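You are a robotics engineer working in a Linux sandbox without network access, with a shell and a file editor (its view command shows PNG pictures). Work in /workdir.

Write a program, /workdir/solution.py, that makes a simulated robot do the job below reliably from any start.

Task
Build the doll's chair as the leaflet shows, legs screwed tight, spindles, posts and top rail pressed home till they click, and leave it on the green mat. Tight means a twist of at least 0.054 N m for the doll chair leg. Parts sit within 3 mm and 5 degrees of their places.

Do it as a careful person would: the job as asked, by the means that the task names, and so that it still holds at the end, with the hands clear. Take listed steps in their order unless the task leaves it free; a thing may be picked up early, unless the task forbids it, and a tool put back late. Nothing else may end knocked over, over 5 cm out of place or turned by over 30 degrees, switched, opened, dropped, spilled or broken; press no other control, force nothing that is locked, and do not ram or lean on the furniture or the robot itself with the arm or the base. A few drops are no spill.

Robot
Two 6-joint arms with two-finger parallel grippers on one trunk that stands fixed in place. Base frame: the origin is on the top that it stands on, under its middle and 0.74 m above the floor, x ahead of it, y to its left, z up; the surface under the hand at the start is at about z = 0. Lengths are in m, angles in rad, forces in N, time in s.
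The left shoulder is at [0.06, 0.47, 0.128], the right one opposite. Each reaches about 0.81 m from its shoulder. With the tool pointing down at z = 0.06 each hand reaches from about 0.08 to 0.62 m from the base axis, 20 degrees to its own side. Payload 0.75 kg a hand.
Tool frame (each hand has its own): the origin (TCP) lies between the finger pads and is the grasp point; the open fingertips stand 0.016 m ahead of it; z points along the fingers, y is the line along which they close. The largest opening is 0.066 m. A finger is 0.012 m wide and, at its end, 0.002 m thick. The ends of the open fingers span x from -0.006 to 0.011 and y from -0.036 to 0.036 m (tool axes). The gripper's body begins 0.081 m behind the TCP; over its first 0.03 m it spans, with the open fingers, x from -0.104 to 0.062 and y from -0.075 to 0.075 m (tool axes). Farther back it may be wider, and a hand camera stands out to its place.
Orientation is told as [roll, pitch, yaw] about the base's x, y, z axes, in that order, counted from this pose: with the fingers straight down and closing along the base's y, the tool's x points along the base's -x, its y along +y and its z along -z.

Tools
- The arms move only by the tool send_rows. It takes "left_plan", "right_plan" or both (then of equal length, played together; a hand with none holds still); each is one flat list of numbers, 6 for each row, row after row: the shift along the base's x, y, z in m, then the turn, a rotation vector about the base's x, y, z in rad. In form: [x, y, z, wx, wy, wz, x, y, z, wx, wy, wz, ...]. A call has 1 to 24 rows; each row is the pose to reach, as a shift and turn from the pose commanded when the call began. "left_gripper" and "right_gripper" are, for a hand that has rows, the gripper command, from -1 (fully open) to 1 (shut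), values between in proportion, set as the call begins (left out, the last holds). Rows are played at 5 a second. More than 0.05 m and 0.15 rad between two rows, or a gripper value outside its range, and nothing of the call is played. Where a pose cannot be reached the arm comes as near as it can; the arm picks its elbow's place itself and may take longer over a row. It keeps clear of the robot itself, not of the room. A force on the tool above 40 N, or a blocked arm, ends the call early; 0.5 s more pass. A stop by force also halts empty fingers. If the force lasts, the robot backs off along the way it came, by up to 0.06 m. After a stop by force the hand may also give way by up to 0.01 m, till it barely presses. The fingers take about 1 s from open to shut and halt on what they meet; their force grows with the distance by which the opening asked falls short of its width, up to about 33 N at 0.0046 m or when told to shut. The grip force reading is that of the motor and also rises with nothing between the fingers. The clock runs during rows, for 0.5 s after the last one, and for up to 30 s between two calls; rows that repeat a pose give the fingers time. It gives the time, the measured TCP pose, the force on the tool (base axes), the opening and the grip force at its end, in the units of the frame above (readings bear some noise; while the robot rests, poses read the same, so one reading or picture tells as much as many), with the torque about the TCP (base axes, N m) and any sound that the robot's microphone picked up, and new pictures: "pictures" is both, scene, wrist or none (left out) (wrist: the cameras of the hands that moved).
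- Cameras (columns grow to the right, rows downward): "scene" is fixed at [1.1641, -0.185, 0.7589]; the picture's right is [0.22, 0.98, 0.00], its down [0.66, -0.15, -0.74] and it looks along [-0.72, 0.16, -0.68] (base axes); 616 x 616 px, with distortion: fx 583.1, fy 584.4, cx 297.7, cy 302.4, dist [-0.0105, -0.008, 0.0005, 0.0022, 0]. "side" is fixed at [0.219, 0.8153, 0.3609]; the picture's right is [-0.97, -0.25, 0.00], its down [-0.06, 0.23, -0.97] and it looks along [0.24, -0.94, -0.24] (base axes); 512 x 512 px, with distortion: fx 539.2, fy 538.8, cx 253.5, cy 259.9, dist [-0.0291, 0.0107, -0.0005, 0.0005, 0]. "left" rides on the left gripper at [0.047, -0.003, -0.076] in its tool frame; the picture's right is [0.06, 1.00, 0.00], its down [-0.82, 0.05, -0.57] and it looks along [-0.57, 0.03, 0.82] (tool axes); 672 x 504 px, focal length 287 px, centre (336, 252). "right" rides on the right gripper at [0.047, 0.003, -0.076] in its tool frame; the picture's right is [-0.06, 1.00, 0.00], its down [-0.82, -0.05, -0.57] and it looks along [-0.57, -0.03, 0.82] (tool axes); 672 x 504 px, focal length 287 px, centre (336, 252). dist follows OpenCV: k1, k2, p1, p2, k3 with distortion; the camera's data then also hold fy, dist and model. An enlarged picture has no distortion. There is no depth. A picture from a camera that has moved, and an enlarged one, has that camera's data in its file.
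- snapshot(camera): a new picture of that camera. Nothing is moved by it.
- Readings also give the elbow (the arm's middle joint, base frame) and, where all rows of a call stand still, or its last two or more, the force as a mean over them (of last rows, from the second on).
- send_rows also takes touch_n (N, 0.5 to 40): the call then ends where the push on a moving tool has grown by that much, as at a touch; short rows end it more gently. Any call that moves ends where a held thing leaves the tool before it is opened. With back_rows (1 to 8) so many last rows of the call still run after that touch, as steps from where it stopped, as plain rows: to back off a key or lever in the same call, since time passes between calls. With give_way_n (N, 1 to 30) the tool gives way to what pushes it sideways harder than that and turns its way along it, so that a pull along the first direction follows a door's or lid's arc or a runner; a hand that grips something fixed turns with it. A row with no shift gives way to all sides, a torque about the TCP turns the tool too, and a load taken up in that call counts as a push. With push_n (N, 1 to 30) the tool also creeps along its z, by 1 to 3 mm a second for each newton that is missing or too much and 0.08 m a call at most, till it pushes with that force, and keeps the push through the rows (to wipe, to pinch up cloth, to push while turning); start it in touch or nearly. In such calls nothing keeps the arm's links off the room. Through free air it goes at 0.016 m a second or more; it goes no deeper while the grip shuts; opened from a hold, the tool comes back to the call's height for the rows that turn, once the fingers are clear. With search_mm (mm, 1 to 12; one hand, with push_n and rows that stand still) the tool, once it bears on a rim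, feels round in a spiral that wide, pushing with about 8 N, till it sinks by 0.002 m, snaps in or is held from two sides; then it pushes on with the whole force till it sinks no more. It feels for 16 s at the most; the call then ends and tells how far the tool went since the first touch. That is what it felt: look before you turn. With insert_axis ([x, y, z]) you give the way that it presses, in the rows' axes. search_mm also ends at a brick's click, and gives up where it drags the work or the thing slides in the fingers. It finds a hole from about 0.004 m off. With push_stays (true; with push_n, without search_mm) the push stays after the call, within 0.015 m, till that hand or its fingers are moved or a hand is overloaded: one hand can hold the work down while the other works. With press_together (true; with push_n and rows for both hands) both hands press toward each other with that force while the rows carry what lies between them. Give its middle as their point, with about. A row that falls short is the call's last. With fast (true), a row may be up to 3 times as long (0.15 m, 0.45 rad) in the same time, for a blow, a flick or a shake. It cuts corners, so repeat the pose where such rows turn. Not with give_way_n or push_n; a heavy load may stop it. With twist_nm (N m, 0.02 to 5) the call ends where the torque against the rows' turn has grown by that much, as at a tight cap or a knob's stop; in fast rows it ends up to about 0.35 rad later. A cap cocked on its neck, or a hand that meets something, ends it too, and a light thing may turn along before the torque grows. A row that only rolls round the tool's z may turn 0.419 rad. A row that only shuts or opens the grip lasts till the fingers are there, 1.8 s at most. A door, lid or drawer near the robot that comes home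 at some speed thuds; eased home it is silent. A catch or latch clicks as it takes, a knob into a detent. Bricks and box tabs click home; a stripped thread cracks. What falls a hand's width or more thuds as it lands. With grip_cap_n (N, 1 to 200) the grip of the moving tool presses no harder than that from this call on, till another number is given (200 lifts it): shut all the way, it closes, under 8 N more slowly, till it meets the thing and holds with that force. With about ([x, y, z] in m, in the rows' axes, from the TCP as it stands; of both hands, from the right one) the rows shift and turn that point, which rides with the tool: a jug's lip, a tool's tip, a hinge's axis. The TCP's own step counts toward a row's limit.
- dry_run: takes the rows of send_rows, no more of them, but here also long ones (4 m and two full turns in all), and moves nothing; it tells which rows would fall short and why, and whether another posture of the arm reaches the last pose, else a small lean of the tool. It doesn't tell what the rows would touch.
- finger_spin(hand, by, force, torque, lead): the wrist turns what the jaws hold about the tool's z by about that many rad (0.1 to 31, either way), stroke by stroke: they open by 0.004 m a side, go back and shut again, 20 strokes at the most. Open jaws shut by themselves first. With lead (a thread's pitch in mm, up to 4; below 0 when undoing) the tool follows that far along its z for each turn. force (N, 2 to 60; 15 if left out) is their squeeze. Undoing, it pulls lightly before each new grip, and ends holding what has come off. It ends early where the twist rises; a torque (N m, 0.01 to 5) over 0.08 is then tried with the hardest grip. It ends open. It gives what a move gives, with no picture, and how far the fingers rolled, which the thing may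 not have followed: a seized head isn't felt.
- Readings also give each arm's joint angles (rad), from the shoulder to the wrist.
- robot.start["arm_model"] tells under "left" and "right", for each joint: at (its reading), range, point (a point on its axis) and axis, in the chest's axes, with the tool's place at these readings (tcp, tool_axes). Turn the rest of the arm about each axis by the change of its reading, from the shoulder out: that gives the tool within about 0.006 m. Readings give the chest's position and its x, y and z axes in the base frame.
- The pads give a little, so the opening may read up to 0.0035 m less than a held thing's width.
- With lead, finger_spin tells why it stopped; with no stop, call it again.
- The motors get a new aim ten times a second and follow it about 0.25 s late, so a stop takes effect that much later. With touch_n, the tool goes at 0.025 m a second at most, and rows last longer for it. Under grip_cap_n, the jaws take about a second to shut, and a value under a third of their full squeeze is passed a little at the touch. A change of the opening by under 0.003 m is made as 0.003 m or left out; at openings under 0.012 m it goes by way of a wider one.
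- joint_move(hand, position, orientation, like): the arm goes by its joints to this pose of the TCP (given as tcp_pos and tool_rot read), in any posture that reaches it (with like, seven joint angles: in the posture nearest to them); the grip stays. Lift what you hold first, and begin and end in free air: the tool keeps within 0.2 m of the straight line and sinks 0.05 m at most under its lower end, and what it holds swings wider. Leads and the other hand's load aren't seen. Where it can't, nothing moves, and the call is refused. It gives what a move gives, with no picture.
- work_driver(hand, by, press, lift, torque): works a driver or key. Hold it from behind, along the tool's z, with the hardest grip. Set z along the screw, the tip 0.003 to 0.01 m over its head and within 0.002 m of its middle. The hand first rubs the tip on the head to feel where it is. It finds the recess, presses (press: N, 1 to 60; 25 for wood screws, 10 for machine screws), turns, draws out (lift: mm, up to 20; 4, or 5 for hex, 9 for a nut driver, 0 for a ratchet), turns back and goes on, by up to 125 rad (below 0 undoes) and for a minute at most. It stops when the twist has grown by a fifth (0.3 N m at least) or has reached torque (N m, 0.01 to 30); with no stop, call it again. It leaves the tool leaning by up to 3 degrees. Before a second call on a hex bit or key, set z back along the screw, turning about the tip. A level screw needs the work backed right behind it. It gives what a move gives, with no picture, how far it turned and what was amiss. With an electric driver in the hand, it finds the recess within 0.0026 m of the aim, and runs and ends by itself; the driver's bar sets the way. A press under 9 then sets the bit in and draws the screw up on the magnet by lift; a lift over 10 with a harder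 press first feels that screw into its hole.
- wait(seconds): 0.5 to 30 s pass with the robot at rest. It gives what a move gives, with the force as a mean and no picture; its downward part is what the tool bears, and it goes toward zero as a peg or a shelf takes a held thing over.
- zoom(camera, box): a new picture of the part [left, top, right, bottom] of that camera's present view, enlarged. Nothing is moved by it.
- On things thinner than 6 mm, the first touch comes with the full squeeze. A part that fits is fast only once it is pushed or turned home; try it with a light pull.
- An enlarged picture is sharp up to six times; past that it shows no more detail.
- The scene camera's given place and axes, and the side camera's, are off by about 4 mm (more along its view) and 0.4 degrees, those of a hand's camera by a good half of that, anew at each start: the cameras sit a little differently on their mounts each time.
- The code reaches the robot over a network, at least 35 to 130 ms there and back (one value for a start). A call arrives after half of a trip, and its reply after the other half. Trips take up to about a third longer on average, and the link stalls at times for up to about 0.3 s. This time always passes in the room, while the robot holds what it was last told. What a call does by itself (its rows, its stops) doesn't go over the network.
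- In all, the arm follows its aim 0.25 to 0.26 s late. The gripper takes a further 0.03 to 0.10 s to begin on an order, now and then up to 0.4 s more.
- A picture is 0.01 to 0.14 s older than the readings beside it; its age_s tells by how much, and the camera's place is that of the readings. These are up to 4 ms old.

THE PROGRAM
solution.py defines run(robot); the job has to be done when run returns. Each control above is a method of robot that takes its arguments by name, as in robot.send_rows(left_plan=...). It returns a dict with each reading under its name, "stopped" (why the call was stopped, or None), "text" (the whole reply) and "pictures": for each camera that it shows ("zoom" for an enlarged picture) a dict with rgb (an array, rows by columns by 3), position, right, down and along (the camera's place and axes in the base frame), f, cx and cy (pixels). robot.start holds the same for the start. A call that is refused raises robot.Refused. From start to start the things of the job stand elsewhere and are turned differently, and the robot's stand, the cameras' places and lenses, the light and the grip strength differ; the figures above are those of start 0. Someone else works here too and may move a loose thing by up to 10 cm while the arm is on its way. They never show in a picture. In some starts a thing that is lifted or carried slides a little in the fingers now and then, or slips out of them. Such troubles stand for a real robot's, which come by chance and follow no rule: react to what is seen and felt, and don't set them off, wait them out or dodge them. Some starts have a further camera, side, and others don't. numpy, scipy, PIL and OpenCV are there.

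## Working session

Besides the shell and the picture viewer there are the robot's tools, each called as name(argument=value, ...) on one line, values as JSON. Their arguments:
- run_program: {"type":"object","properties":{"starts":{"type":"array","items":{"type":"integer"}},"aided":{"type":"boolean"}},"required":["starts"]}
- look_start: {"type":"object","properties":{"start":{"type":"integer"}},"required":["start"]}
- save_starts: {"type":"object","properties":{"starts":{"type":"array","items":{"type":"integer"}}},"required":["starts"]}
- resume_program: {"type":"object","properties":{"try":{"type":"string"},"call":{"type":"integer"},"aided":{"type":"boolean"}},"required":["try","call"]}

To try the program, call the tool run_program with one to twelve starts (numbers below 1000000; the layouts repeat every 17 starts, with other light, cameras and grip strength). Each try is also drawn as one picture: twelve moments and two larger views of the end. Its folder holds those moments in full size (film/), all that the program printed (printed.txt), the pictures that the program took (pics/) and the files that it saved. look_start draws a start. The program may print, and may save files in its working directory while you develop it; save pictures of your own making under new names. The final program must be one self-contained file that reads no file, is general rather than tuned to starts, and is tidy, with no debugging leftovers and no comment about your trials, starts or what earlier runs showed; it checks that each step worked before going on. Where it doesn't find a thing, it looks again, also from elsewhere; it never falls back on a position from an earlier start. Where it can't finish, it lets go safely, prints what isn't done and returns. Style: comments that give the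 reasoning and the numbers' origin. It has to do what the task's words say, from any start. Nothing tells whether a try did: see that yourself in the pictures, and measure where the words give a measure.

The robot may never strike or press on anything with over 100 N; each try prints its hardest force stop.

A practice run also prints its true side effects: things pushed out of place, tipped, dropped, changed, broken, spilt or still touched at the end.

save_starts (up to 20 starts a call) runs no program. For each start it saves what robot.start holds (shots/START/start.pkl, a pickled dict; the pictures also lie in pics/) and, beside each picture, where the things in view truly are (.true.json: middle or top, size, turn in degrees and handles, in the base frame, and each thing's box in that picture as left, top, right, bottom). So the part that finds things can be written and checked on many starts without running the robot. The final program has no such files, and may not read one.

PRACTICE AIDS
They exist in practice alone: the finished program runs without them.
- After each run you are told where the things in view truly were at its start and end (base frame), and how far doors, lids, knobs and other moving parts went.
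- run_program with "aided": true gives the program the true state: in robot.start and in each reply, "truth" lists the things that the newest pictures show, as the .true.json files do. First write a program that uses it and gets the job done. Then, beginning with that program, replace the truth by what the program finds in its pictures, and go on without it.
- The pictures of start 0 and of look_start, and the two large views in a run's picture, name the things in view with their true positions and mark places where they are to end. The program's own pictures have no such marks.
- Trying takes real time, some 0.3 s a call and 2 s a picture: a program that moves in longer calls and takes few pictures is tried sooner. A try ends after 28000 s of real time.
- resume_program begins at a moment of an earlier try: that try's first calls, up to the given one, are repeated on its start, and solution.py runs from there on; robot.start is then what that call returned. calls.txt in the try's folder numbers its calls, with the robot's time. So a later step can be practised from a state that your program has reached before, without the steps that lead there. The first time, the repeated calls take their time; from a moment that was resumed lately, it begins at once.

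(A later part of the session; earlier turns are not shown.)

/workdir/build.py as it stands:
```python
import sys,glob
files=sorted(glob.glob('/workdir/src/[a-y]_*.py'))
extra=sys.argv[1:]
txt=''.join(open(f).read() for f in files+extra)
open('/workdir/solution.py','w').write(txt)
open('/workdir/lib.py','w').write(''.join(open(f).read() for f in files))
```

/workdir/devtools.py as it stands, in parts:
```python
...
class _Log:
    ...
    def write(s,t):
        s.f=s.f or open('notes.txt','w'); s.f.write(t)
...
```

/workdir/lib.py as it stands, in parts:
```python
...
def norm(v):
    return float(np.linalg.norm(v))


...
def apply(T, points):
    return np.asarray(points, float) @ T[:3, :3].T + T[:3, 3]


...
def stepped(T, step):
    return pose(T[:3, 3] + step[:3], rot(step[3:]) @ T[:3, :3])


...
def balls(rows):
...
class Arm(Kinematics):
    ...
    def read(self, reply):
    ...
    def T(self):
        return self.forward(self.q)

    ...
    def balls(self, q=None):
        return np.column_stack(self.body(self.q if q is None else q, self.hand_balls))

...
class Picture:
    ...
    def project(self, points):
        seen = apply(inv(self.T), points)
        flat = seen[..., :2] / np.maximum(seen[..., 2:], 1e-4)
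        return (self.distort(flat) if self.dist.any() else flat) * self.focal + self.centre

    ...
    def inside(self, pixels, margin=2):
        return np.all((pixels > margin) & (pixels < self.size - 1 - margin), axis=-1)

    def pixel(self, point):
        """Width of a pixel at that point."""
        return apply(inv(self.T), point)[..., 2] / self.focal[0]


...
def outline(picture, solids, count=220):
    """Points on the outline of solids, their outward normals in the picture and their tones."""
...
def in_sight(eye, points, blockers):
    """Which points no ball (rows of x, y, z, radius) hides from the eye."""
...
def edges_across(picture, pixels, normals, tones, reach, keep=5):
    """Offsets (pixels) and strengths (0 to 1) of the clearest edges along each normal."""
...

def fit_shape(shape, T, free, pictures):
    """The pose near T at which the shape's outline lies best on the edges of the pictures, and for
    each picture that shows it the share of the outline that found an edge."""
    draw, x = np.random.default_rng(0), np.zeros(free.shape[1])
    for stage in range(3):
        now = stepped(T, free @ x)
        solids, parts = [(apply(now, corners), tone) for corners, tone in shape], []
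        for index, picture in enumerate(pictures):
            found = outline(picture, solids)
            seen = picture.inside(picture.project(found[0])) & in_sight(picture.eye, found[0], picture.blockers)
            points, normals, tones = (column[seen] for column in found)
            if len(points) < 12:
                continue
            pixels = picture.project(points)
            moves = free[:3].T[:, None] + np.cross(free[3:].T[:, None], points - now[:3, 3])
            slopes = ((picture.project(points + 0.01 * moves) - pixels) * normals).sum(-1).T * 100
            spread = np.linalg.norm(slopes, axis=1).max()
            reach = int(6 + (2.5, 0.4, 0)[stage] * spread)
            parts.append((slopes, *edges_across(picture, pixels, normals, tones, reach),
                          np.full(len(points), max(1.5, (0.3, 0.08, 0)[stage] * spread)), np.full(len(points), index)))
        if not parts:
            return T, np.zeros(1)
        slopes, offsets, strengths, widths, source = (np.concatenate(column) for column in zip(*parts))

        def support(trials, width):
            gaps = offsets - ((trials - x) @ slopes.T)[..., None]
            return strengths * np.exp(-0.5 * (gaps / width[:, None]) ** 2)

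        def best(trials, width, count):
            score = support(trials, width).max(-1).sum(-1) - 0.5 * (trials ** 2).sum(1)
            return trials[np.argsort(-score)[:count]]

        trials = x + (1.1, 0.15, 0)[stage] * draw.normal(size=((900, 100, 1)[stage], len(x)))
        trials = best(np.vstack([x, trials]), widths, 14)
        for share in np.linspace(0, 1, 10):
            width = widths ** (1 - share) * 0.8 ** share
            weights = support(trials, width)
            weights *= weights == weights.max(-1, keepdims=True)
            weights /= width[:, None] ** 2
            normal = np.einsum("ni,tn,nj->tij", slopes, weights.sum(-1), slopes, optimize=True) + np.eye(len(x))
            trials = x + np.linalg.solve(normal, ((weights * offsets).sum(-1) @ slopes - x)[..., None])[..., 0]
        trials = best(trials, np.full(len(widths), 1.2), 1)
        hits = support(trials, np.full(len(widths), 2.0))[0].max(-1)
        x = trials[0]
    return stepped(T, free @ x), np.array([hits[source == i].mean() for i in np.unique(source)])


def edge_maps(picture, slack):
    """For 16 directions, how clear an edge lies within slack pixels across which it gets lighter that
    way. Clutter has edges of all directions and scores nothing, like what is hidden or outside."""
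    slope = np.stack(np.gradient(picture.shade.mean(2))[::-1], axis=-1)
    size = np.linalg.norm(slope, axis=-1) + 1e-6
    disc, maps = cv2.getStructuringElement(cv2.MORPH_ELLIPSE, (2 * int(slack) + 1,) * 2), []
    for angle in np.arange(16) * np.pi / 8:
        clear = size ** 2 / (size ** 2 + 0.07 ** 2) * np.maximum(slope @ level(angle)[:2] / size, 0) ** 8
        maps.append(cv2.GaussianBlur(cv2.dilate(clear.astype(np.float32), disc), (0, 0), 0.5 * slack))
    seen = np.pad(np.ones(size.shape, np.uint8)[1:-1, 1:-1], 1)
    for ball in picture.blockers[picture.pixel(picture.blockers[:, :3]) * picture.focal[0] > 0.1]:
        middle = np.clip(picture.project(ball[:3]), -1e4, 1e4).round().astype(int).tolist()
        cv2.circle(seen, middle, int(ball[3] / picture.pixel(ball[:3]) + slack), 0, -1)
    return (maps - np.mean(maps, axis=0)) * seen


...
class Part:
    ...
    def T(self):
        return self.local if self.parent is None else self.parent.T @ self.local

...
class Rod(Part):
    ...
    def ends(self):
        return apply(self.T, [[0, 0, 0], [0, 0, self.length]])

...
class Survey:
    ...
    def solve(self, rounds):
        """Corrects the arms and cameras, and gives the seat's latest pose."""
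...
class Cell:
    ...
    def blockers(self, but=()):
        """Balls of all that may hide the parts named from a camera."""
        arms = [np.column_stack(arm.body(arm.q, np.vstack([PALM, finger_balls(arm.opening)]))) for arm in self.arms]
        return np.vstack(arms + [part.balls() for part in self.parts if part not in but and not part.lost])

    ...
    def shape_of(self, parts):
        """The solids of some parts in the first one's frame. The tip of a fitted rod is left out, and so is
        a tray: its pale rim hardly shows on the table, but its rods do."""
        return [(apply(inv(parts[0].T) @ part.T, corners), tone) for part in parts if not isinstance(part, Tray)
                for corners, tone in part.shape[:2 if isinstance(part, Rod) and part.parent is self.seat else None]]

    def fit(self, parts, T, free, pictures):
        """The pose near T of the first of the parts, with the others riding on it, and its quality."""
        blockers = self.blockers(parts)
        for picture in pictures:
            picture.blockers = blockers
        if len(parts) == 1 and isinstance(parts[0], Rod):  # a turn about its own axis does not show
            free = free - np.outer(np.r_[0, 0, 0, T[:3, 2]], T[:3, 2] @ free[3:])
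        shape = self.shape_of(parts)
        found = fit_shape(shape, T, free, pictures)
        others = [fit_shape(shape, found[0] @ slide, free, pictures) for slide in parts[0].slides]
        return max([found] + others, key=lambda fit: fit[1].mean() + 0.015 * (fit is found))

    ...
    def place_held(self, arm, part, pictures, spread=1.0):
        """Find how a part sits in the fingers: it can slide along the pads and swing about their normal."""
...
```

```bash
cd /workdir; sed -n 260,480p src/k_job.py; cat devtools.py e1.py
```

```text
    def inspect_back(self, parts):
        """Measure how high some parts of the back stand and how they lean."""
        self.park(self.right)
        points = np.vstack([part.balls()[:, :3] for part in parts])[::2]
        self.watch(self.left, points, self.work, self.right.balls(), self.seat.T[:3, 0])
        pictures = self.look_at_work()
        if not self.place_work(pictures):
            raise Trouble("the chair is not where it was")
        for part in parts:
            foot = apply(part.T, EZ * 0.005) if isinstance(part, Rod) else apply(self.seat.T, HOLES[3])
            T, quality = self.fit([part], part.T, freedoms(part.T, [EZ * 0.002], [EX * 0.025, EY * 0.025], foot), pictures)
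            self.note("back", part.name, mm(difference(inv(self.seat.T) @ T, part.home)[2]), mm(0.12 * (inv(self.seat.T) @ T)[:2, 2]), quality.round(2))
            if quality.max() < 0.35:
                part.attach(None)
                part.lost, part.fast = True, False
                raise Trouble(f"the {part.name} is not in its place")
            part.T = T
            part.fast &= part.local[2, 3] < part.home[2, 3] + 0.003

    def straighten(self, rod):
        """Take an upright by its top with the very fingertips, and set it plumb."""
        arm, obstacles = self.left, self.things(self.left, [rod])
        rating, G = max((self.best_spin(arm, rod, rod.T, grip, obstacles, 0.006) for grip in TIP_GRIPS), key=lambda r: r[0])
        self.note("straighten", round(rating, 2))
        if rating < -0.3:  # a brush of a neighbour only makes that lean
            raise Trouble(f"no room to straighten the {rod.name}")
        self.approach(arm, G @ BACK, rod.width + 0.006)
        arm.glide(G @ pose(-EZ * 0.015))
        arm.settle(G @ pose(-EZ * 0.012), tolerance=0.001, tries=4)
        arm.glide(G, 0.003)
        arm.take(rod, 15)
        across = arm.T[:3, 1] * (arm.T[:3, 1] @ (arm.T[:3, 3] - G[:3, 3]))  # shutting has centred it in the fingers
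        G = turned(shifted(arm.T, -across), between(rod.T[:3, 2], EZ), apply(rod.T, EZ * 0.005))
        arm.glide(G, 0.002, free=False)
        arm.settle(G, tolerance=0.0005, tries=5)
        arm.relax()
        rod.local = rod.home
        self.release(arm, 0.006)

    def true_up(self):
        """Pressing leaves uprights leaning by up to 5 mm, and the rail's holes catch a tenon from 2 mm
        off. Tells whether all are still home."""
        rods = [part for part in self.work if isinstance(part, (Spindle, Post))]
        for limit in (0.0014, 0.0016, 0.0018):
            self.inspect_back(rods)
            leaning = [rod for rod in rods if rod.length * norm(rod.local[:2, 2]) > limit]
            if not leaning or not all(rod.fast for rod in rods):
                break
            for rod in leaning:
                self.straighten(rod)
        return all(rod.fast for rod in rods)

    def fit_rail(self):
        arm, mouth = self.right, shifted(RAIL_HOME, EZ * 0.009)
        if not self.true_up():
            return
        self.park(self.left)
        rail = self.fetch(arm, Rail, self.seat.T @ RAIL_HOME, RAIL_GRIPS, 200)
        self.offer(arm, rail, mouth)
        self.enter(arm, rail, mouth, 0.005)  # it drops freely to within 3 mm of home
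        rail.parent, rail.local, rail.home = self.seat, shifted(RAIL_HOME, EZ * 0.002), RAIL_HOME
        arm.relax()
        self.release(arm, 0.016)
        self.note(self.true(rail))
        self.press_rail(rail)

    def press_rail(self, rail):
        self.judge(rail, self.press_top(self.right, rail, apply(rail.T, EZ * Rail.height / 2)))


# ---------------------------------------------------------------- the whole job

STOOL_RESTS = Seat.rests + [pose(EZ * (STOOL_HEIGHT - SEAT_SIZE[2] / 2))]


class Job(BackFitter):
    ready = done = False
    tangled = unsure = False  # after a trouble: the hands may touch something, things may have moved

    def prepare(self):
        for arm in self.arms:
            arm.swing(arm.q - [0, 0.04, 0, 0, 0, 0])
            self.travel(arm, np.r_[arm.q[0], PARKED[1:]])  # up first, as nothing is known yet of what stands about
            self.park(arm)
        self.find_kit()
        self.calibrate_arms()
        self.take_stock()
        self.ready, self.unsure = True, False

    def well_placed(self):
        """Whether the chair has all its feet on the mat and its back to the left arm."""
        feet = apply(inv(self.mat.T) @ self.seat.T, INSERTS)[:, :2]
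        off = difference(self.seat.T, self.standing()[0][0])
        return np.all(np.abs(feet) < Mat.half - 0.004) and norm(off[:3]) < 0.03 and norm(off[3:]) < 0.4

    def shift_chair(self):
        self.locate([self.mat])
        self.move_work(self.arms, self.edge_grips(), self.standing())

    def finish(self):
        for arm in self.arms:
            self.park(arm)
        self.locate([self.mat])
        if not self.place_work(self.look_at_work()):
            raise Trouble("the chair does not look as it should")
        self.done = self.well_placed()

    def free_hands(self):
        """Draw the hands off whatever they touch. They keep a load that they still hold."""
        for arm in sorted(self.arms, key=lambda arm: arm.squeeze < 5):
            load = self.load(arm)
            if load is not None and not arm.holds():
                load.attach(None)
                load.lost, arm.bias, load = True, arm.unloaded, None
            if load is None and arm.opening > 0.004:
                arm.grip(min(arm.opening + (0.005 if arm.opening < 0.013 else 0.02), 0.066))
            for way in (EZ,) if load or arm.opening < 0.004 else (-arm.T[:3, 2], EZ):
                T = shifted(arm.T, way * 0.04)
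                if arm.straight(arm.T, T, arm.q):
                    arm.glide(T, 0.006, free=False)
                    break
            arm.swing(arm.q - arm.lag(arm.q, arm.way))  # after a stop, the commanded pose is not known
        self.tangled = False

    def look_round(self):
        for arm in self.arms:
            self.park(arm)
        self.locate(self.work, None if self.loose(Leg, self.right) else STOOL_RESTS)
        self.take_stock()
        self.unsure = False

    def put_work_down(self):
        arm = self.seat.parent
        self.park(self.other(arm))
        self.place_aloft()
        goals = [(upturned_seat(*self.mat.T[:2, 3], yaw), 0.5) for yaw in ROUND] + ([] if self.loose(Leg, arm) else self.standing())
        move = self.plan_move([arm], [(inv(self.seat.local), Seat if arm.grasp > 0.019 else Leg, 1)], goals)
        if move is None:
            raise Trouble("no way to put the work down")
        self.carry_work(move)
        self.set_down(move)

    def next_step(self):
        """What is due now, in words and as a call, going by what is known of the work."""
        started = next((part for part in self.work[1:] if not part.fast), None)
        if self.tangled:
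            return "freeing the hands", self.free_hands
        if not self.ready:
            return "finding the parts", self.prepare
        if self.seat.parent is not None:
            return "putting the work down", self.put_work_down
        if self.unsure:
            return "looking how things stand", self.look_round
        if isinstance(started, Leg):
            return "screwing a leg tight", lambda: self.screw(started)
        if self.loose(Leg, self.right):
            return "fitting a leg", self.fit_leg
        if self.seat.T[2, 2] < -0.9:
            return "standing the stool up", self.stand_up
        if not self.well_placed():
            return "standing the chair on the mat", self.shift_chair
        if started is not None:
            return f"pressing the {started.name} home", lambda: self.press_again(started)
        for kind, hole in UPRIGHTS:
            if self.vacant(hole):
                return f"fitting a {kind.name}", lambda: self.fit_upright(kind, hole)
        if self.loose(Rail, self.right):
            return "fitting the top rail", self.fit_rail
        return "taking the last look", self.finish

    def attempt(self, what, step):
        self.note("==", what)
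        try:
            step()
        except Exception as trouble:  # whatever it is, the hands must not be left as they are
            print(f"While {what}: {trouble}")
            self.mishap(trouble)
            self.tangled = self.unsure = True
            return False
        self.checkpoint(what)
        return True

    def let_go(self, arm):
        """The last resort: lower a hand's load to the table where it is, as far as the arm reaches, and open."""
        gap = min(part.corners()[:, 2].min() for part in self.parts if part.rides_with(arm))
        lower = [shifted(arm.T, -EZ * drop) for drop in np.linspace(gap - 0.01, 0, 12)]
        arm.glide(next(T for T in lower if arm.straight(arm.T, T, arm.q)), 0.003, free=False)
        self.load(arm).attach(None)
        self.release(arm, 0.02)

    def give_up(self):
        self.attempt("freeing the hands", self.free_hands)
        for arm in self.arms:
            if self.load(arm) is not None:
                self.attempt("laying the load down", self.put_work_down if self.seat.parent is arm else lambda: self.put_aside(arm))
            if self.load(arm) is not None:
                self.attempt("letting go", lambda: self.let_go(arm))
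            self.attempt("clearing the hands", lambda: self.park(arm))
        wanted = collections.Counter(leg=4, spindle=5, post=2, rail=1)
        wanted.subtract(part.name for part in self.work[1:] if part.fast)
        left = [f"{name}s to fit: {count}" for name, count in wanted.items() if count]
        print("Not done:", "; ".join(left + ["the finished chair was not seen standing on the mat"]))

    def build(self):
        failures = collections.Counter()
        for _ in range(150):  # 20 steps do the job when nothing goes wrong
            what, step = self.next_step()
            stage = what, len(self.work)
            failures[stage] += not self.attempt(what, step)
            if self.done:
                return print("The chair is built and stands on the mat.")
            if failures[stage] > 5:
                break
        self.give_up()


def run(robot):
    Job(robot).build()
import pickle, time, numpy as np
import lib
from lib import *
np.set_printoptions(legacy='1.25',suppress=True,linewidth=200)
class Rec:
    """robot wrapper that logs every call"""
    def __init__(s,robot,log=False):
        s.r=robot; s.start=robot.start; s.Refused=robot.Refused; s.log=log
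        s.f=open('log.pkl','wb'); pickle.dump(('start',{},robot.start,0),s.f); s.n=0; s.truth=robot.start.get('truth'); s.t=robot.start['t']
    def __getattr__(s,name):
        def f(**k):
            t=time.time(); s.n+=1
            r=getattr(s.r,name)(**k)
            if r.get('truth'): s.truth=r['truth']
            s.t=r.get('t',s.t)
            x=[l for l in r['text'].split('\n') if l and not l.startswith(('left','right','chest','t:','stops so far','pic','zoom','truth'))]
            if name in('zoom','snapshot'): x=[l for l in x if 'heard' in l]
            if x: print('   >>',s.n,name,x,file=LOG,flush=True)
            pickle.dump((name,k,{a:b for a,b in r.items() if a!='pictures' or s.log},time.time()-t),s.f); s.f.flush()
            return r
        return f
class _Log:
    f=None
    def write(s,t):
        s.f=s.f or open('notes.txt','w'); s.f.write(t)
    def flush(s): s.f.flush()
LOG=_Log()
def readlog(d):
    import glob
    f=open(glob.glob(f'/workdir/runs/{d}/log.pkl')[0],'rb'); L=[]
    while True:
        try: L.append(pickle.load(f))
        except EOFError: return L
def truth_pose(t):
    R=rot(EZ*np.radians(t['yaw']))
    if t.get('tilt',0)>90: R=R@rot(EX*np.pi)
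    return pose(t.get('centre',t.get('top')),R)
def truth_parts(cell,truth,n=None):
    cell.truth0=truth
    cell.seat=Seat(truth_pose(named(truth,'seat')[0])); cell.mat.T=shifted(truth_pose(named(truth,'mat')[0]),-EZ*MAT_TOP)
    lf=named(truth,'leaflet'); c,yaw=(lf[0]['centre'],lf[0]['yaw']) if lf else LEAF[n]
    cell.leaflet.T=pose([c[0],c[1],0],rot(EZ*np.radians(yaw))); cell.parts=[cell.leaflet,cell.mat,cell.seat]
    for k,K in (('chair leg',Leg),('thin',Spindle),('post',Post)):
        cell.parts+=[K(pose(np.array(t['centre'])-EZ*K.length/2)) for t in named(truth,k)]
    cell.parts+=[Rail(truth_pose(t)@pose([0,0.0115,0])) for t in named(truth,'rail')]
    legs=named(truth,'chair leg'); g=pose(np.mean([l['centre'] for l in legs],0)*[1,1,0],truth_pose(dict(legs[0],tilt=0))[:3,:3])
    cell.tray=LegTray(g@pose([0,.05,0]))
    po=named(truth,'post'); t2=UprightTray(pose(np.mean([l['centre'] for l in po],0)*[1,1,0],truth_pose(po[0])[:3,:3])@pose([0,-.02,0]))
    for p in cell.parts:
        if p.name in('leg','rail'): p.attach(cell.tray)
        if p.name in('spindle','post'): p.attach(t2)
    cell.parts+=[cell.tray,t2]
def guarded(f):
    def run(robot):
        import traceback
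        try: f(Rec(robot))
        except Exception as e: print('FAIL',repr(e)[:200],[f'{t.name}:{t.lineno}' for t in traceback.extract_tb(e.__traceback__)[1:]])
    return run
def save_state(cell,name):
    r=cell.robot; cell.robot=None
    for o in (*cell.arms,cell.scene): o.lens.rgb=None
    pickle.dump(cell,open(name+'.pkl','wb')); cell.robot=r
def load_state(path,robot=None):
    cell=pickle.load(open('/workdir/runs/'+path+'.pkl','rb')); cell.robot=robot or Fake(0)
    if robot: cell.left.read(robot.start); cell.right.read(robot.start)
    for p in cell.work[1:]:
        if p.home is None and p.fast: p.home=p.local
    return cell
def _checkpoint(s,what): save_state(s,f's{s.robot.n:04d}')
def _mishap(s,e):
    import traceback
    s.note('!! TROUBLE',e,[f'{t.name}:{t.lineno}' for t in traceback.extract_tb(e.__traceback__)[1:]]); save_state(s,f'x{s.robot.n:04d}')
    s.keep('trouble',[s.look(o) for o in (s.scene,*s.arms)],[p for p in s.parts if p.name not in('tray','mat','leaflet')])
Cell.checkpoint=_checkpoint; Cell.mishap=_mishap
def mm(v): return np.round(np.asarray(v)*1e3,1).tolist()
def named(T,n): return [t for t in T if n in t['name']]
def stash(p,name):
    p=copy.copy(p); p.rgb=p.rgb.astype(np.uint8); p.owner=None; p.__dict__.pop('shade',0); pickle.dump(p,open(name+'.pic','wb'))
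def unstash(path):
    p=pickle.load(open('/workdir/runs/'+path+'.pic','rb')); p.rgb=p.rgb.astype(np.float32); p.blockers=getattr(p,'blockers',np.zeros((0,4))); return p
def overlay(p,shape,T,col=(255,0,255),im=None):
    im=p.rgb[...,::-1].astype(np.uint8).copy() if im is None else im
    pts,_,_=outline(p,[(apply(T,c),t) for c,t in shape])
    for u in p.project(pts): cv2.circle(im,(int(round(u[0]*16)),int(round(u[1]*16))),16,col,-1,cv2.LINE_AA,4)
    return im
def row(ims):
    h=max(i.shape[0] for i in ims); return np.hstack([np.pad(i,((0,h-i.shape[0]),(0,0),(0,0))) for i in ims])
def _note(s,*a): print(f'[{s.robot.n} {s.robot.t:.0f}s]',*a,file=LOG,flush=True)
def _keep(s,tag,pictures,parts=(),T=None):
    ims=[]
    for p in pictures:
        im=p.rgb[...,::-1].astype(np.uint8).copy(); q=copy.copy(p); q.blockers=np.zeros((0,4))
        for k,part in enumerate(parts): overlay(q,part.shape,T if T is not None and k==0 else part.T,(255,0,255) if k==0 else (0,255,0),im)
        ims.append(im)
    cv2.imwrite(f'k{s.robot.n:04d}_{tag}.jpg',row(ims),[cv2.IMWRITE_JPEG_QUALITY,88])
def _true(s,part):
    """truth entry nearest to the part (needs an aided run)"""
    if not s.robot.truth: return None
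    s.look(s.scene)
    key={'leg':'chair leg','spindle':'thin'}.get(part.name,part.name); c=part.corners() if part.shape else part.T[None,:3,3]; c=(c.min(0)+c.max(0))/2
    t=min(named(s.robot.truth,key),key=lambda t:norm(t['centre']-c),default=None)
    return t and (t['centre'],t['yaw'],t.get('tilt'),t['foot_top_z'])
Cell.note=_note; Cell.keep=_keep; Cell.true=_true; lib.mm=mm
LEAF={1:([0.175,-0.246],136),6:([0.194,-0.293],147)}
class Fake:
    def __init__(s,n):
        import glob,json
        s.start=pickle.load(open(f'/workdir/shots/{n}/start.pkl','rb')); s.n=s.t=0; T=[]
        for f in sorted(glob.glob(f'/workdir/shots/{n}/pics/*.true.json')):
            for t in json.load(open(f))['things']:
                if not any(t['name']==u['name'] and t.get('centre')==u.get('centre') for u in T): T.append(t)
        s.truth=T
def fake_cell(n):
    r=Fake(n); c=Job(r); truth_parts(c,r.truth,n); c.left.q=c.right.q=PARKED; return c
SHOTS=(0,1,2,3,5,6,8,10,12,13,14,15,16)
def fake_stool(n,yaw=None):
    c=fake_cell(n)
    for leg,i in zip(c.loose(Leg,c.right),INSERTS): leg.parent,leg.local,leg.fast=c.seat,leg_place(i,leg.shank),True; leg.home=leg.local
    if yaw is not None: c.seat.T=upturned_seat(*c.mat.T[:2,3],yaw)
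    return c
def fake_chair(n):
    c=fake_stool(n); c.seat.T=c.standing()[0][0]
    for K,h in UPRIGHTS:
        r=c.loose(K,c.left)[0]; r.parent,r.local,r.fast=c.seat,pose(h-EZ*.009),True; r.home=r.local
    return c
def run_pics(run):
    """call number -> picture file stem, for snapshots and zooms"""
    import glob
    L=readlog(run); files=sorted(glob.glob(f'/workdir/runs/{run}/pics/*.png'),key=lambda f:int(f.split('/')[-1].split('_')[0]))
    files=[f[:-4] for f in files if not f.split('/')[-1].startswith('000')]
    calls=[i for i,x in enumerate(L) if x[0] in('zoom','snapshot')]
    return L,dict(zip(calls,files))
def run_pic(L,P,i,cell):
    import json
    d=json.load(open(P[i]+'.json')); d['rgb']=cv2.imread(P[i]+'.png')[...,::-1]
    for x in L[:i+1]:
        for a in cell.arms: a.read(x[2])
    return Picture(d,getattr(cell,L[i][1]['camera']))
def moments(run):
    """rebuild from the notes: (kind, call, cell, arm, part, mouth, step) just before each inspect / inspect_back"""
    import re,glob,os
    L,P=run_pics(run); ev=[]
    for l in open(f'/workdir/runs/{run}/notes.txt'):
        m=re.match(r'\[(\d+) \d+s\] (\S+) ?(.*)',l)
        if m: ev.append((int(m[1]),m[2],m[3],[float(x) for x in re.findall(r'-?\d+\.?\d*',m[3])]))
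    cuts=[i for i,e in enumerate(ev) if e[1]=='==']+[len(ev)]
    def read(c,n):
        for x in L[max(n-40,0):n+1]:
            for a in c.arms: a.read(x[2])
    for i,j in zip(cuts,cuts[1:]):
        n0,_,what,_=ev[i]; E=ev[i+1:j]
        if not what.startswith('fitting') or not os.path.exists(f'/workdir/runs/{run}/s{n0:04d}.pkl'): continue
        c=load_state(f'{run}/s{n0:04d}'); K={'leg':Leg,'spindle':Spindle,'post':Post,'rail':Rail}[what.split()[-1]]
        arm=c.right if K in(Leg,Rail) else c.left; seatT=c.seat.T; seats={}; last=None
        for n,k,rest,v in E:
            if k=='taken': seatT=None
            if k=='work' and seatT is not None: seats[n]=seatT; seatT=stepped(seatT,np.array(v[:6])/1e3); last=n
            if k=='discs' and seatT is not None: seatT=stepped(seatT,np.array([v[1],v[2],0,0,0,v[3]])/1e3)
            if k=='back' and K is Rail and n in seats and ('b',n) not in seats:
                seats['b',n]=1; d=copy.deepcopy(c); d.seat.T=seats[n]; read(d,n); yield 'back',n,d,None,None,None,what
            if k=='enter' and 'first' not in seats and seatT is not None: seats['first']=(n,seatT,np.array(v[-3:])/1e3)
        if 'first' not in seats: continue
        n1,S,off=seats['first']; read(c,n1)
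        if K is Leg: mouth=leg_place(min(INSERTS,key=lambda p:norm((apply(S,p)-arm.T[:3,3])[:2])),0)
        elif K is Rail: mouth=shifted(RAIL_HOME,EZ*.009)
        else: mouth=pose(next(h for _,h in UPRIGHTS if c.vacant(h)))
        part=c.load(arm) or min(c.loose(K,arm),key=lambda p:p.parent is None); part.parent=arm; part.local=inv(arm.T)@shifted(S@mouth,off)
        helds=[(n,v) for n,k,rest,v in E if k=='held' and 'down' not in rest and n-1 in seats]
        n,v=[h for h in helds if h[0]<n1][-1]; read(c,n); part.T=stepped(part.T,-np.array(v[:6])/1e3)
        for n,v in helds:
            read(c,n); d=copy.deepcopy(c); d.seat.T=seats[n-1]
            yield 'held',n,d,getattr(d,arm.name),d.parts[c.parts.index(part)],mouth,what
def dataset(pattern):
    import glob
    out=[]
    for d in sorted(glob.glob('/workdir/runs/'+pattern)):
        run=d.split('/')[-1]
        try: L,P=run_pics(run)
        except Exception: continue
        for kind,n,c,arm,part,mouth,what in moments(run):
            calls=[n-2,n-1,n] if kind=='held' else [i for i in (n-2,n-1,n) if i in P and all(j in P for j in range(i,n))]
            c.robot=None; out.append(dict(run=run,kind=kind,n=n,cell=c,arm=arm,part=part,mouth=mouth,what=what,pics=[(L[i][1]['camera'],P[i]) for i in calls]))
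    return out
def open_moment(m):
    import json
    m=copy.deepcopy(m); c=m['cell']; c.robot=Fake.__new__(Fake); c.robot.n=m['n']; c.robot.t=0; c.robot.truth=None; pics=[]
    for cam,stem in m['pics']:
        d=json.load(open(stem+'.json')); d['rgb']=cv2.imread(stem+'.png')[...,::-1]; pics.append(Picture(d,getattr(c,cam)))
    return m,c,pics
import sys; sys.path.insert(0,'/workdir')
from devtools import *
@guarded
def run(robot):
    Job(robot).build()
```

```bash
cd /workdir; cat final.py; python3 final.py; wc solution.py; cat t14.py; cat t12.py
```

```text
"""build the stripped solution.py"""
import glob,re,ast
txt=open('/workdir/src/_head.txt').read()+''.join(open(f).read() for f in sorted(glob.glob('/workdir/src/[a-y]_*.py')))
out=[l for l in txt.split('\n') if not re.match(r'\s*self\.(note|keep|checkpoint|mishap)\(',l) and not l.endswith('#dev')]
txt='\n'.join(out); tree=ast.parse(txt)
open('/workdir/solution.py','w').write(txt)
names=[n.id for n in ast.walk(tree) if isinstance(n,ast.Name) and isinstance(n.ctx,ast.Load)]+[n.attr for n in ast.walk(tree) if isinstance(n,ast.Attribute) and isinstance(n.ctx,ast.Load)]
for f in ast.walk(tree):
    if isinstance(f,(ast.FunctionDef,ast.ClassDef)) and f.name not in names and f.name not in('run','__init__'): print('unused def',f.name)
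    if isinstance(f,ast.FunctionDef):
        loads={n.id for n in ast.walk(f) if isinstance(n,ast.Name) and isinstance(n.ctx,ast.Load)}
        for n in ast.walk(f):
            if isinstance(n,ast.Name) and isinstance(n.ctx,ast.Store) and n.id not in loads and n.id!='_': print('unused var',f.name,n.id,n.lineno)
        for a in f.args.args:
            if a.arg not in loads and a.arg!='self': print('unused arg',f.name,a.arg)
for n in tree.body:
    if isinstance(n,ast.Assign):
        for m in ast.walk(n):
            if isinstance(m,ast.Name) and isinstance(m.ctx,ast.Store) and m.id not in names: print('unused const',m.id)
for i,l in enumerate(out):
    if re.search(r'\bmm\(|self\.true\(|truth',l): print('leftover',i+1,l)
print(len(out),'lines;',sum(len(l)>120 for l in out),'over 120, longest',max(map(len,out)))
unused arg stance given
unused arg camera q
2301 lines; 30 over 120, longest 141
  2300  14256 114152 solution.py
from t12 import *
import lib
OPT={}
def fit_shape2(shape, T, free, pictures):
    fat=OPT.get('fat',0); power=OPT.get('power',0); gain=OPT.get('gain',1)
    n=free.shape[1]
    draw, x = np.random.default_rng(0), np.zeros(n+len(pictures))
    for stage in range(3):
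        now = stepped(T, free @ x[:n])
        solids, parts = [(apply(now, corners), tone) for corners, tone in shape], []
        for index, picture in enumerate(pictures):
            found = outline(picture, solids)
            seen = picture.inside(picture.project(found[0])) & in_sight(picture.eye, found[0], picture.blockers)
            if OPT.get('mask'): seen &= in_sight(picture.eye, 3*found[0]-2*picture.eye, OPT['rods'])
            points, normals, tones = (column[seen] for column in found)
            if len(points) < 12:
                continue
            pixels = picture.project(points)
            moves = free[:3].T[:, None] + np.cross(free[3:].T[:, None], points - now[:3, 3])
            slopes = ((picture.project(points + 0.01 * moves) - pixels) * normals).sum(-1).T * 100
            spread = np.linalg.norm(slopes, axis=1).max()
            slopes=np.c_[slopes,np.outer(np.full(len(points),fat),np.eye(len(pictures))[index])]
            reach = int(6 + (2.5, 0.4, 0)[stage] * spread)
            offsets,strengths=edges_across(picture, pixels, normals, tones, reach)
            offsets=offsets-fat*x[n+index]
            alike=((normals@normals.T>0.95)&(tones[:,None]==tones)).sum(1)
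            parts.append((slopes, offsets,strengths,gain*alike**-float(power),
                          np.full(len(points), max(1.5, (0.3, 0.08, 0)[stage] * spread)), np.full(len(points), index)))
        if not parts:
            return T, np.zeros(1)
        slopes, offsets, strengths, votes, widths, source = (np.concatenate(column) for column in zip(*parts))
        def support(trials, width):
            gaps = offsets - ((trials - x) @ slopes.T)[..., None]
            return strengths * np.exp(-0.5 * (gaps / width[:, None]) ** 2)
        def best(trials, width, count):
            score = support(trials, width).max(-1)@votes - 0.5 * (trials ** 2).sum(1)
            return trials[np.argsort(-score)[:count]]
        trials = x + (1.1, 0.15, 0)[stage] * draw.normal(size=((900, 100, 1)[stage], len(x)))*(np.arange(len(x))<n)
        trials = best(np.vstack([x, trials]), widths, 14)
        for share in np.linspace(0, 1, 10):
            width = widths ** (1 - share) * 0.8 ** share
            weights = support(trials, width)
            weights *= weights == weights.max(-1, keepdims=True)
            weights *= (votes/width ** 2)[:,None]
            normal = np.einsum("ni,tn,nj->tij", slopes, weights.sum(-1), slopes, optimize=True) + np.eye(len(x))
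            trials = x + np.linalg.solve(normal, ((weights * offsets).sum(-1) @ slopes - x)[..., None])[..., 0]
        trials = best(trials, np.full(len(widths), 1.2), 1)
        hits = support(trials, np.full(len(widths), 2.0))[0].max(-1)
        x = trials[0]
    return stepped(T, free @ x[:n]), np.array([hits[source == i].mean() for i in np.unique(source)])
lib.fit_shape=fit_shape2
def method(c,a,p,pics):
    OPT['rods']=np.vstack([np.zeros((0,4))]+[r.balls()+[0,0,0,.001] for r in c.work[1:] if type(r) in((Leg,) if isinstance(p,Leg) else (Spindle,Post))])
    return c.place_held(a,p,pics)
if __name__=='__main__':
  for o in eval(sys.argv[1]):
    OPT.clear(); OPT.update(o); print(o,end=' '); score(method)
"""score the held fit: tip miss at the last (successful) entry, predicted from each inspect"""
from devtools import *
import sys
Cell.note=lambda *a:None
def steps(D):
    G=collections.defaultdict(list)
    for m in D:
        if m['kind']=='held' and isinstance(m['part'],Rod): G[m['run'],m['what'],len(m['cell'].work),tuple(m['mouth'][:3,3].round(3)),len(m['cell'].loose(type(m['part']),m['arm'])),m['n']>=902 and m['run'][-2:]=='18'].append(m)
    return list(G.values())
def prepared():
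    import os
    if os.path.exists('view/ds040b.pkl'): return pickle.load(open('view/ds040b.pkl','rb'))
    out=[]
    for ms in steps(pickle.load(open('view/ds040.pkl','rb'))):
        for m0 in ms:
            m,c,pics=open_moment(m0); c.place_work(pics[:2]); m0['cell'].seat.T=c.seat.T
        out.append(ms)
    pickle.dump(out,open('view/ds040b.pkl','wb')); return out
def score(method,show=True):
    errs=[]; bad=[]
    for ms in prepared():
        end=ms[-1]; hole=end['cell'].seat.T@end['mouth']
        for m0 in ms:
            if m0['run'][-2:]=='18' and m0['n'] in(831,845): end_=None
            m,c,pics=open_moment(m0); ok=method(c,m['arm'],m['part'],pics)
            e=apply(inv(hole),(end['arm'].T@m['part'].local)[:3,3])*1e3
            if m0['run'][-2:]=='18' and m0['n'] in(831,845): bad.append(f"[dropped {m0['n']} {e.round(1)}]"); continue
            errs.append(norm(e[:2]))
            if norm(e[:2])>2 or not ok: bad.append(f"{m['run'][-2:]}/{m['n']}{m['part'].name[0]}:{norm(e[:2]):.1f}{'' if ok else '?'}")
    errs=np.array(errs); print(f'median {np.median(errs):.2f} p90 {np.percentile(errs,90):.2f} >1.5:{np.sum(errs>1.5)}/{len(errs)}',' '.join(bad),flush=True)
if __name__=='__main__':
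    score(lambda c,a,p,pics:c.place_held(a,p,pics))
    score(lambda c,a,p,pics:c.place_held(a,p,pics[:2]))
    score(lambda c,a,p,pics:c.place_held(a,p,pics[1:]))
```

run_program(starts=[32,33])

```text
start 32: the program ran to its end; ended at 1695 s after 1188 calls; force stops 0; side effects: none; picture: runs/041_start32/film.png
truly, at the start (base frame, m): green mat top [0.414, -0.118, 0.005], turned 144.0 degrees; doll chair seat middle [0.414, -0.118, 0.016], turned 144.0 degrees; doll chair leg middle [0.772, -0.289, 0.074], turned 138.0 degrees; doll chair leg middle [0.706, -0.229, 0.074], turned 138.0 degrees; doll chair leg middle [0.722, -0.345, 0.074], turned 138.0 degrees; doll chair leg middle [0.655, -0.284, 0.074], turned 138.0 degrees; corner post middle [0.26, 0.044, 0.069], turned 129.0 degrees; thin spindle middle [0.34, 0.089, 0.069], turned 129.0 degrees; thin spindle middle [0.308, 0.128, 0.069], turned 129.0 degrees; thin spindle middle [0.222, 0.091, 0.069], turned 129.0 degrees; thin spindle middle [0.277, 0.167, 0.069], turned 129.0 degrees; thin spindle middle [0.245, 0.206, 0.069], turned 129.0 degrees; corner post middle [0.185, 0.137, 0.069], turned 129.0 degrees; top rail middle [0.629, -0.381, 0.021], turned 138.0 degrees; leaflet middle [0.219, -0.322, 0.133], turned 142.0 degrees; spindle tray middle [0.238, 0.103, 0.008], turned 129.0 degrees
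truly, at the end (base frame, m): green mat top [0.412, -0.119, 0.005], turned 144.0 degrees; doll chair seat middle [0.406, -0.099, 0.141], turned 39.0 degrees; doll chair leg middle [0.421, -0.035, 0.071], turned -169.0 degrees; doll chair leg middle [0.34, -0.1, 0.071], turned -50.0 degrees; doll chair leg middle [0.39, -0.173, 0.071], turned 34.0 degrees; doll chair leg middle [0.481, -0.1, 0.071], turned 36.0 degrees; corner post middle [0.433, -0.031, 0.205], turned 163.0 degrees; thin spindle middle [0.409, -0.036, 0.205], turned 147.0 degrees; thin spindle middle [0.371, -0.056, 0.205], turned 130.0 degrees; thin spindle middle [0.389, -0.044, 0.205], turned 130.0 degrees; thin spindle middle [0.356, -0.071, 0.205], turned 131.0 degrees; thin spindle middle [0.343, -0.089, 0.205], turned 131.0 degrees; corner post middle [0.333, -0.111, 0.206], turned -111.0 degrees; top rail middle [0.378, -0.065, 0.273], turned 39.0 degrees; leaflet middle [0.219, -0.322, 0.133], turned 142.0 degrees; leg tray middle [0.645, -0.331, 0.008], turned 138.0 degrees
The chair is built and stands on the mat.

start 33: the program ran to its end; ended at 1662 s after 1149 calls; force stops 0; side effects: none; picture: runs/041_start33/film.png
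truly, at the start (base frame, m): green mat top [0.439, -0.072, 0.005], turned 35.0 degrees; doll chair seat middle [0.439, -0.072, 0.016], turned 35.0 degrees; doll chair leg middle [0.737, -0.239, 0.074], turned 141.0 degrees; doll chair leg middle [0.667, -0.182, 0.074], turned 141.0 degrees; doll chair leg middle [0.69, -0.297, 0.074], turned 141.0 degrees; doll chair leg middle [0.62, -0.24, 0.074], turned 141.0 degrees; corner post middle [0.233, 0.07, 0.069], turned 132.0 degrees; thin spindle middle [0.309, 0.119, 0.069], turned 132.0 degrees; thin spindle middle [0.276, 0.156, 0.069], turned 132.0 degrees; thin spindle middle [0.192, 0.114, 0.069], turned 132.0 degrees; thin spindle middle [0.242, 0.193, 0.069], turned 132.0 degrees; thin spindle middle [0.208, 0.23, 0.069], turned 132.0 degrees; corner post middle [0.152, 0.158, 0.069], turned 132.0 degrees; top rail middle [0.599, -0.338, 0.021], turned 141.0 degrees; leaflet middle [0.29, -0.344, 0.133], turned 130.0 degrees; spindle tray middle [0.207, 0.128, 0.008], turned 132.0 degrees
truly, at the end (base frame, m): green mat top [0.436, -0.073, 0.005], turned 35.0 degrees; doll chair seat middle [0.419, -0.055, 0.141], turned 28.0 degrees; doll chair leg middle [0.446, 0.004, 0.071], turned -168.0 degrees; doll chair leg middle [0.492, -0.07, 0.071], turned 23.0 degrees; doll chair leg middle [0.39, -0.125, 0.071], turned -14.0 degrees; doll chair leg middle [0.354, -0.044, 0.071], turned -60.0 degrees; corner post middle [0.458, 0.006, 0.205], turned 158.0 degrees; thin spindle middle [0.393, -0.007, 0.205], turned 138.0 degrees; thin spindle middle [0.375, -0.018, 0.205], turned 138.0 degrees; thin spindle middle [0.434, 0.006, 0.205], turned 159.0 degrees; thin spindle middle [0.359, -0.033, 0.205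], turned 137.0 degrees; thin spindle middle [0.412, 0.001, 0.205], turned 135.0 degrees; corner post middle [0.345, -0.053, 0.205], turned -112.0 degrees; top rail middle [0.398, -0.017, 0.273], turned 27.0 degrees; leaflet middle [0.29, -0.344, 0.133], turned 130.0 degrees; leg tray middle [0.616, -0.286, 0.008], turned 141.0 degrees
The chair is built and stands on the mat.
```

```bash
cd /workdir; cp solution.py old/solution_041.py; cp -r src old/src_ctx9; ls runs/041_start32 | head; du -sh runs; df -h /workdir | tail -1
```

```text
calls.txt
film
film.png
pics
printed.txt
solution.py
4.0G	runs
/dev/vda        252G  5.5G   76G   7% /
```

View /workdir/runs/041_start32/film.png

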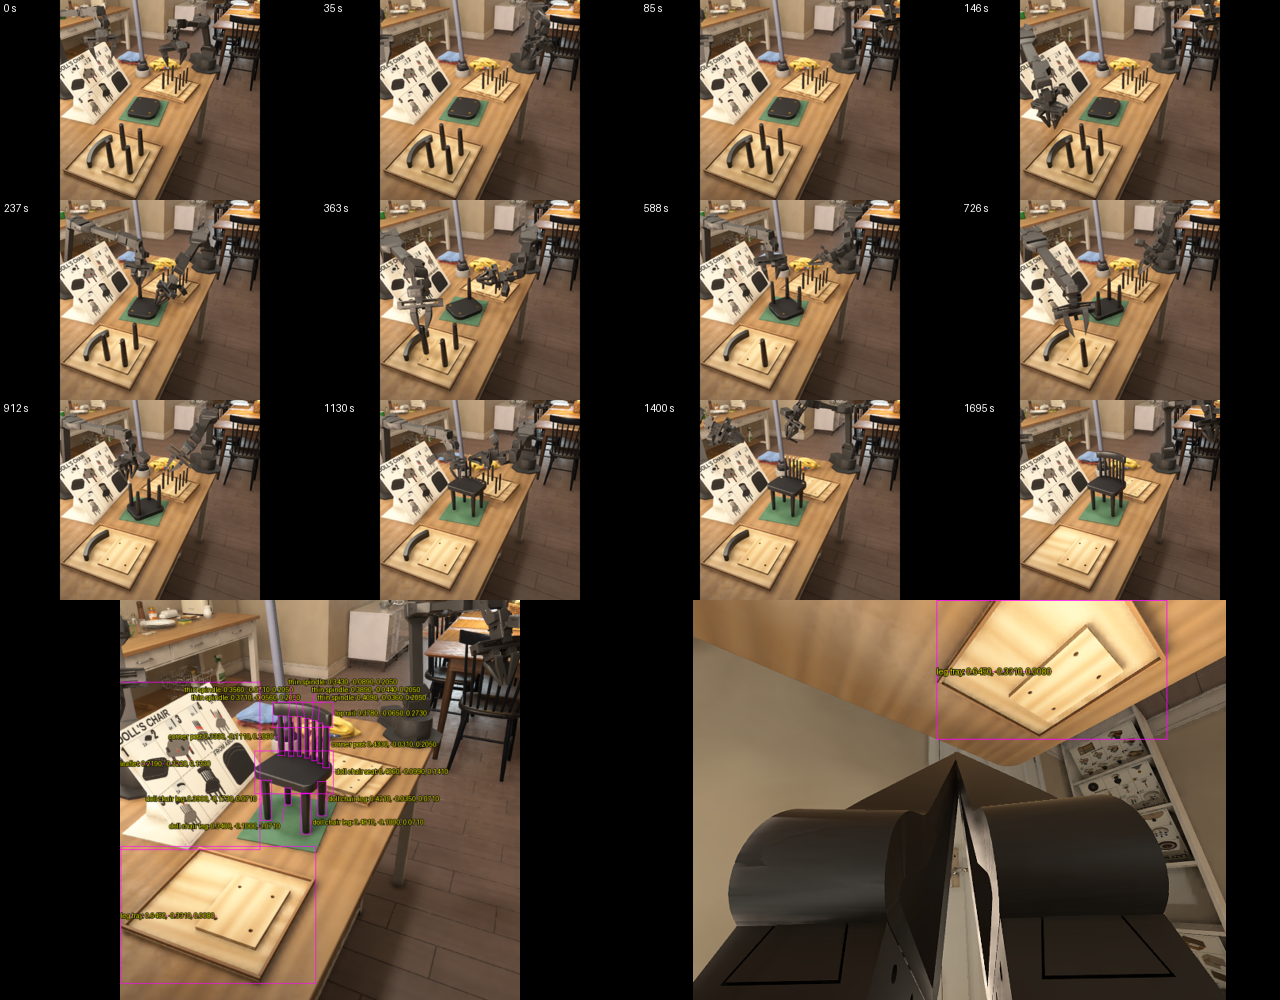

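```bash
cd /workdir; cat ed.py; cat > /tmp/p1.py <<'EOF'
import sys; sys.path.insert(0,'/workdir')
from ed import *
f='/workdir/src/e_fit.py'; s=open(f).read()
a=s.index('def fit_shape('); b=s.index('def edge_maps(')
s=s[:a]+'''def fit_shape(shape, T, free, pictures):
    """The pose near T at which the shape's outline lies best on the edges of the pictures, and for
    each picture that shows it the share of the outline that found an edge. Each picture may also show
    the shape a little fatter or thinner, so that no distance is read from a width."""
    count, draw = free.shape[1], np.random.default_rng(0)
    x = np.zeros(count + len(pictures))
    for stage in range(3):
        now = stepped(T, free @ x[:count])
        solids, parts = [(apply(now, corners), tone) for corners, tone in shape], []
        for index, picture in enumerate(pictures):
            found = outline(picture, solids)
            seen = picture.inside(picture.project(found[0])) & in_sight(picture.eye, found[0], picture.blockers)
            points, normals, tones = (column[seen] for column in found)
            if len(points) < 12:
                continue
            pixels, each = picture.project(points), np.ones(len(points))
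            moves = free[:3].T[:, None] + np.cross(free[3:].T[:, None], points - now[:3, 3])
            slopes = ((picture.project(points + 0.01 * moves) - pixels) * normals).sum(-1).T * 100
            spread = np.linalg.norm(slopes, axis=1).max()
            swell = np.eye(len(pictures))[index] * SWELL(picture.pixel(points.mean(0)))
            offsets, strengths = edges_across(picture, pixels, normals, tones, int(6 + (2.5, 0.4, 0)[stage] * spread))
            # The points of one long edge err together, and must not outvote a rod's short ends.
            votes = GAIN[0] / np.sqrt(((normals @ normals.T > 0.95) & (tones[:, None] == tones)).sum(1))
            parts.append((np.c_[slopes, np.outer(each, swell)], offsets - swell @ x[count:], strengths, votes,
                          each * max(1.5, (0.3, 0.08, 0)[stage] * spread), each * index))
        if not parts:
            return T, np.zeros(1)
        slopes, offsets, strengths, votes, widths, source = (np.concatenate(column) for column in zip(*parts))

        def support(trials, width):
            gaps = offsets - ((trials - x) @ slopes.T)[..., None]
            return strengths * np.exp(-0.5 * (gaps / width[:, None]) ** 2)

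        def best(trials, width, keep):
            score = support(trials, width).max(-1) @ votes - 0.5 * (trials ** 2).sum(1)
            return trials[np.argsort(-score)[:keep]]

        scatter = draw.normal(size=((900, 100, 1)[stage], len(x))) * (np.arange(len(x)) < count)
        trials = best(np.vstack([x, x + (1.1, 0.15, 0)[stage] * scatter]), widths, 14)
        for share in np.linspace(0, 1, 10):
            width = widths ** (1 - share) * 0.8 ** share
            weights = support(trials, width)
            weights *= (weights == weights.max(-1, keepdims=True)) * (votes / width ** 2)[:, None]
            normal = np.einsum("ni,tn,nj->tij", slopes, weights.sum(-1), slopes, optimize=True) + np.eye(len(x))
            trials = x + np.linalg.solve(normal, ((weights * offsets).sum(-1) @ slopes - x)[..., None])[..., 0]
        trials = best(trials, np.full(len(widths), 1.2), 1)
        hits = support(trials, np.full(len(widths), 2.0))[0].max(-1)
        x = trials[0]
    return stepped(T, free @ x[:count]), np.array([hits[source == i].mean() for i in np.unique(source)])


GAIN = [2]
FAT = [0.5, 0.0004]
def SWELL(pixel): return np.hypot(FAT[0], FAT[1] / pixel)


'''+s[b:]
open(f,'w').write(s)
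f='/workdir/src/i_cell.py'; s=open(f).read()
old=s[s.index('        blockers = self.blockers(parts)\n        for picture'):s.index('        shape = self.shape_of(parts)\n        found')]
new='''        alike = []
        if len(parts) == 1 and isinstance(parts[0], Rod):
            free = free - np.outer(np.r_[0, 0, 0, T[:3, 2]], T[:3, 2] @ free[3:])  # a turn about its axis does not show
            alike = [part for part in self.parts if isinstance(part, Rod) and part is not parts[0] and not part.lost]
        for picture in pictures:
            # A rod behind would lend this one its edges. Drawn toward the eye, it hides that stretch.
            eye = np.r_[picture.eye, 0]
            picture.blockers = np.vstack([self.blockers(parts)] + [eye + 0.3 * (part.balls() + [0, 0, 0, 0.001] - eye) for part in alike])
'''
s=s.replace(old,new); open(f,'w').write(s)
EOF
python3 /tmp/p1.py; python3 build.py; cat > t15.py <<'EOF'
from t12 import *
import lib
for g,fat in eval(sys.argv[1]):
    lib.GAIN[0]=g; lib.FAT[:]=fat; print(g,fat,end=' '); score(lambda c,a,p,pics:c.place_held(a,p,pics))
EOF
(python3 t15.py "[(2,(.5,.0004)),(2,(.5,.0008)),(2,(3,0))]" & python3 t15.py "[(3,(.5,.0004)),(3,(.5,.0008)),(1.3,(.5,.0006))]"; wait)
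```

```text
def sub(path,a,b,n=1):
    path='/workdir/'+path; s=open(path).read(); assert a in s,(path,a); open(path,'w').write(s.replace(a,b,n))
def cut(path,a,b,new):
    """replace from the start of a up to (not including) b; b None = end of file"""
    path='/workdir/'+path; s=open(path).read(); i=s.index(a); j=len(s) if b is None else s.index(b,i+1)
    open(path,'w').write(s[:i]+new+s[j:])
3 (0.5, 0.0004) median 0.47 p90 1.87 >1.5:20/144 18/709s:3.6 18/721s:2.2 [dropped 831 [-5.5 -3.8  0.3]] [dropped 845 [-4.7 -2.5 -0.9]] 19/800s:3.3 22/103l:2.4 24/101l:2.8 24/997p:2.1 29/1060p:2.9 29/1073p:3.4 31/94l:2.1
2 (0.5, 0.0004) median 0.48 p90 1.73 >1.5:19/144 18/721s:2.2 [dropped 831 [-5.5 -3.8  0.4]] [dropped 845 [-4.7 -2.5 -0.9]] 18/973s:2.3 22/103l:2.4 24/101l:2.8 24/997p:2.1 29/1060p:2.9 29/1073p:3.4 31/94l:2.1
2 (0.5, 0.0008) median 0.47 p90 1.86 >1.5:19/144 18/721s:2.2 [dropped 831 [-5.5 -3.8  0.3]] [dropped 845 [-4.7 -2.5 -0.9]] 19/102l:2.0 19/111l:2.2 19/791s:2.6 22/103l:2.4 24/101l:2.8 24/997p:2.1 29/822s:2.2 29/830s:2.1 29/1060p:2.9 29/1073p:3.4 31/94l:2.1
3 (0.5, 0.0008) median 0.47 p90 1.92 >1.5:21/144 18/709s:3.6 18/721s:2.2 [dropped 831 [-5.6 -4.   0.4]] [dropped 845 [-4.7 -2.5 -0.9]] 19/111l:2.5 19/791s:2.7 19/800s:3.3 22/103l:2.4 24/101l:2.8 24/997p:2.1 29/822s:2.5 29/830s:2.5 29/1060p:3.0 29/1073p:3.4 31/94l:2.1
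2 (3, 0) median 0.47 p90 1.86 >1.5:19/144 18/721s:2.2 [dropped 831 [-5.5 -3.8  0.3]] [dropped 845 [-4.7 -2.5 -0.9]] 19/102l:2.0 19/111l:2.2 19/791s:2.7 22/103l:2.4 24/101l:2.8 24/997p:2.1 29/822s:2.3 29/830s:2.2 29/1060p:2.9 29/1073p:3.4 31/94l:2.1
1.3 (0.5, 0.0006) median 0.48 p90 1.66 >1.5:18/144 18/721s:2.2 [dropped 831 [-5.5 -3.8  0.3]] [dropped 845 [-4.7 -2.5 -0.9]] 22/103l:2.4 24/101l:2.8 24/997p:2.1 29/1060p:3.0 29/1073p:3.4 29/1077p:2.1 31/94l:2.1
```

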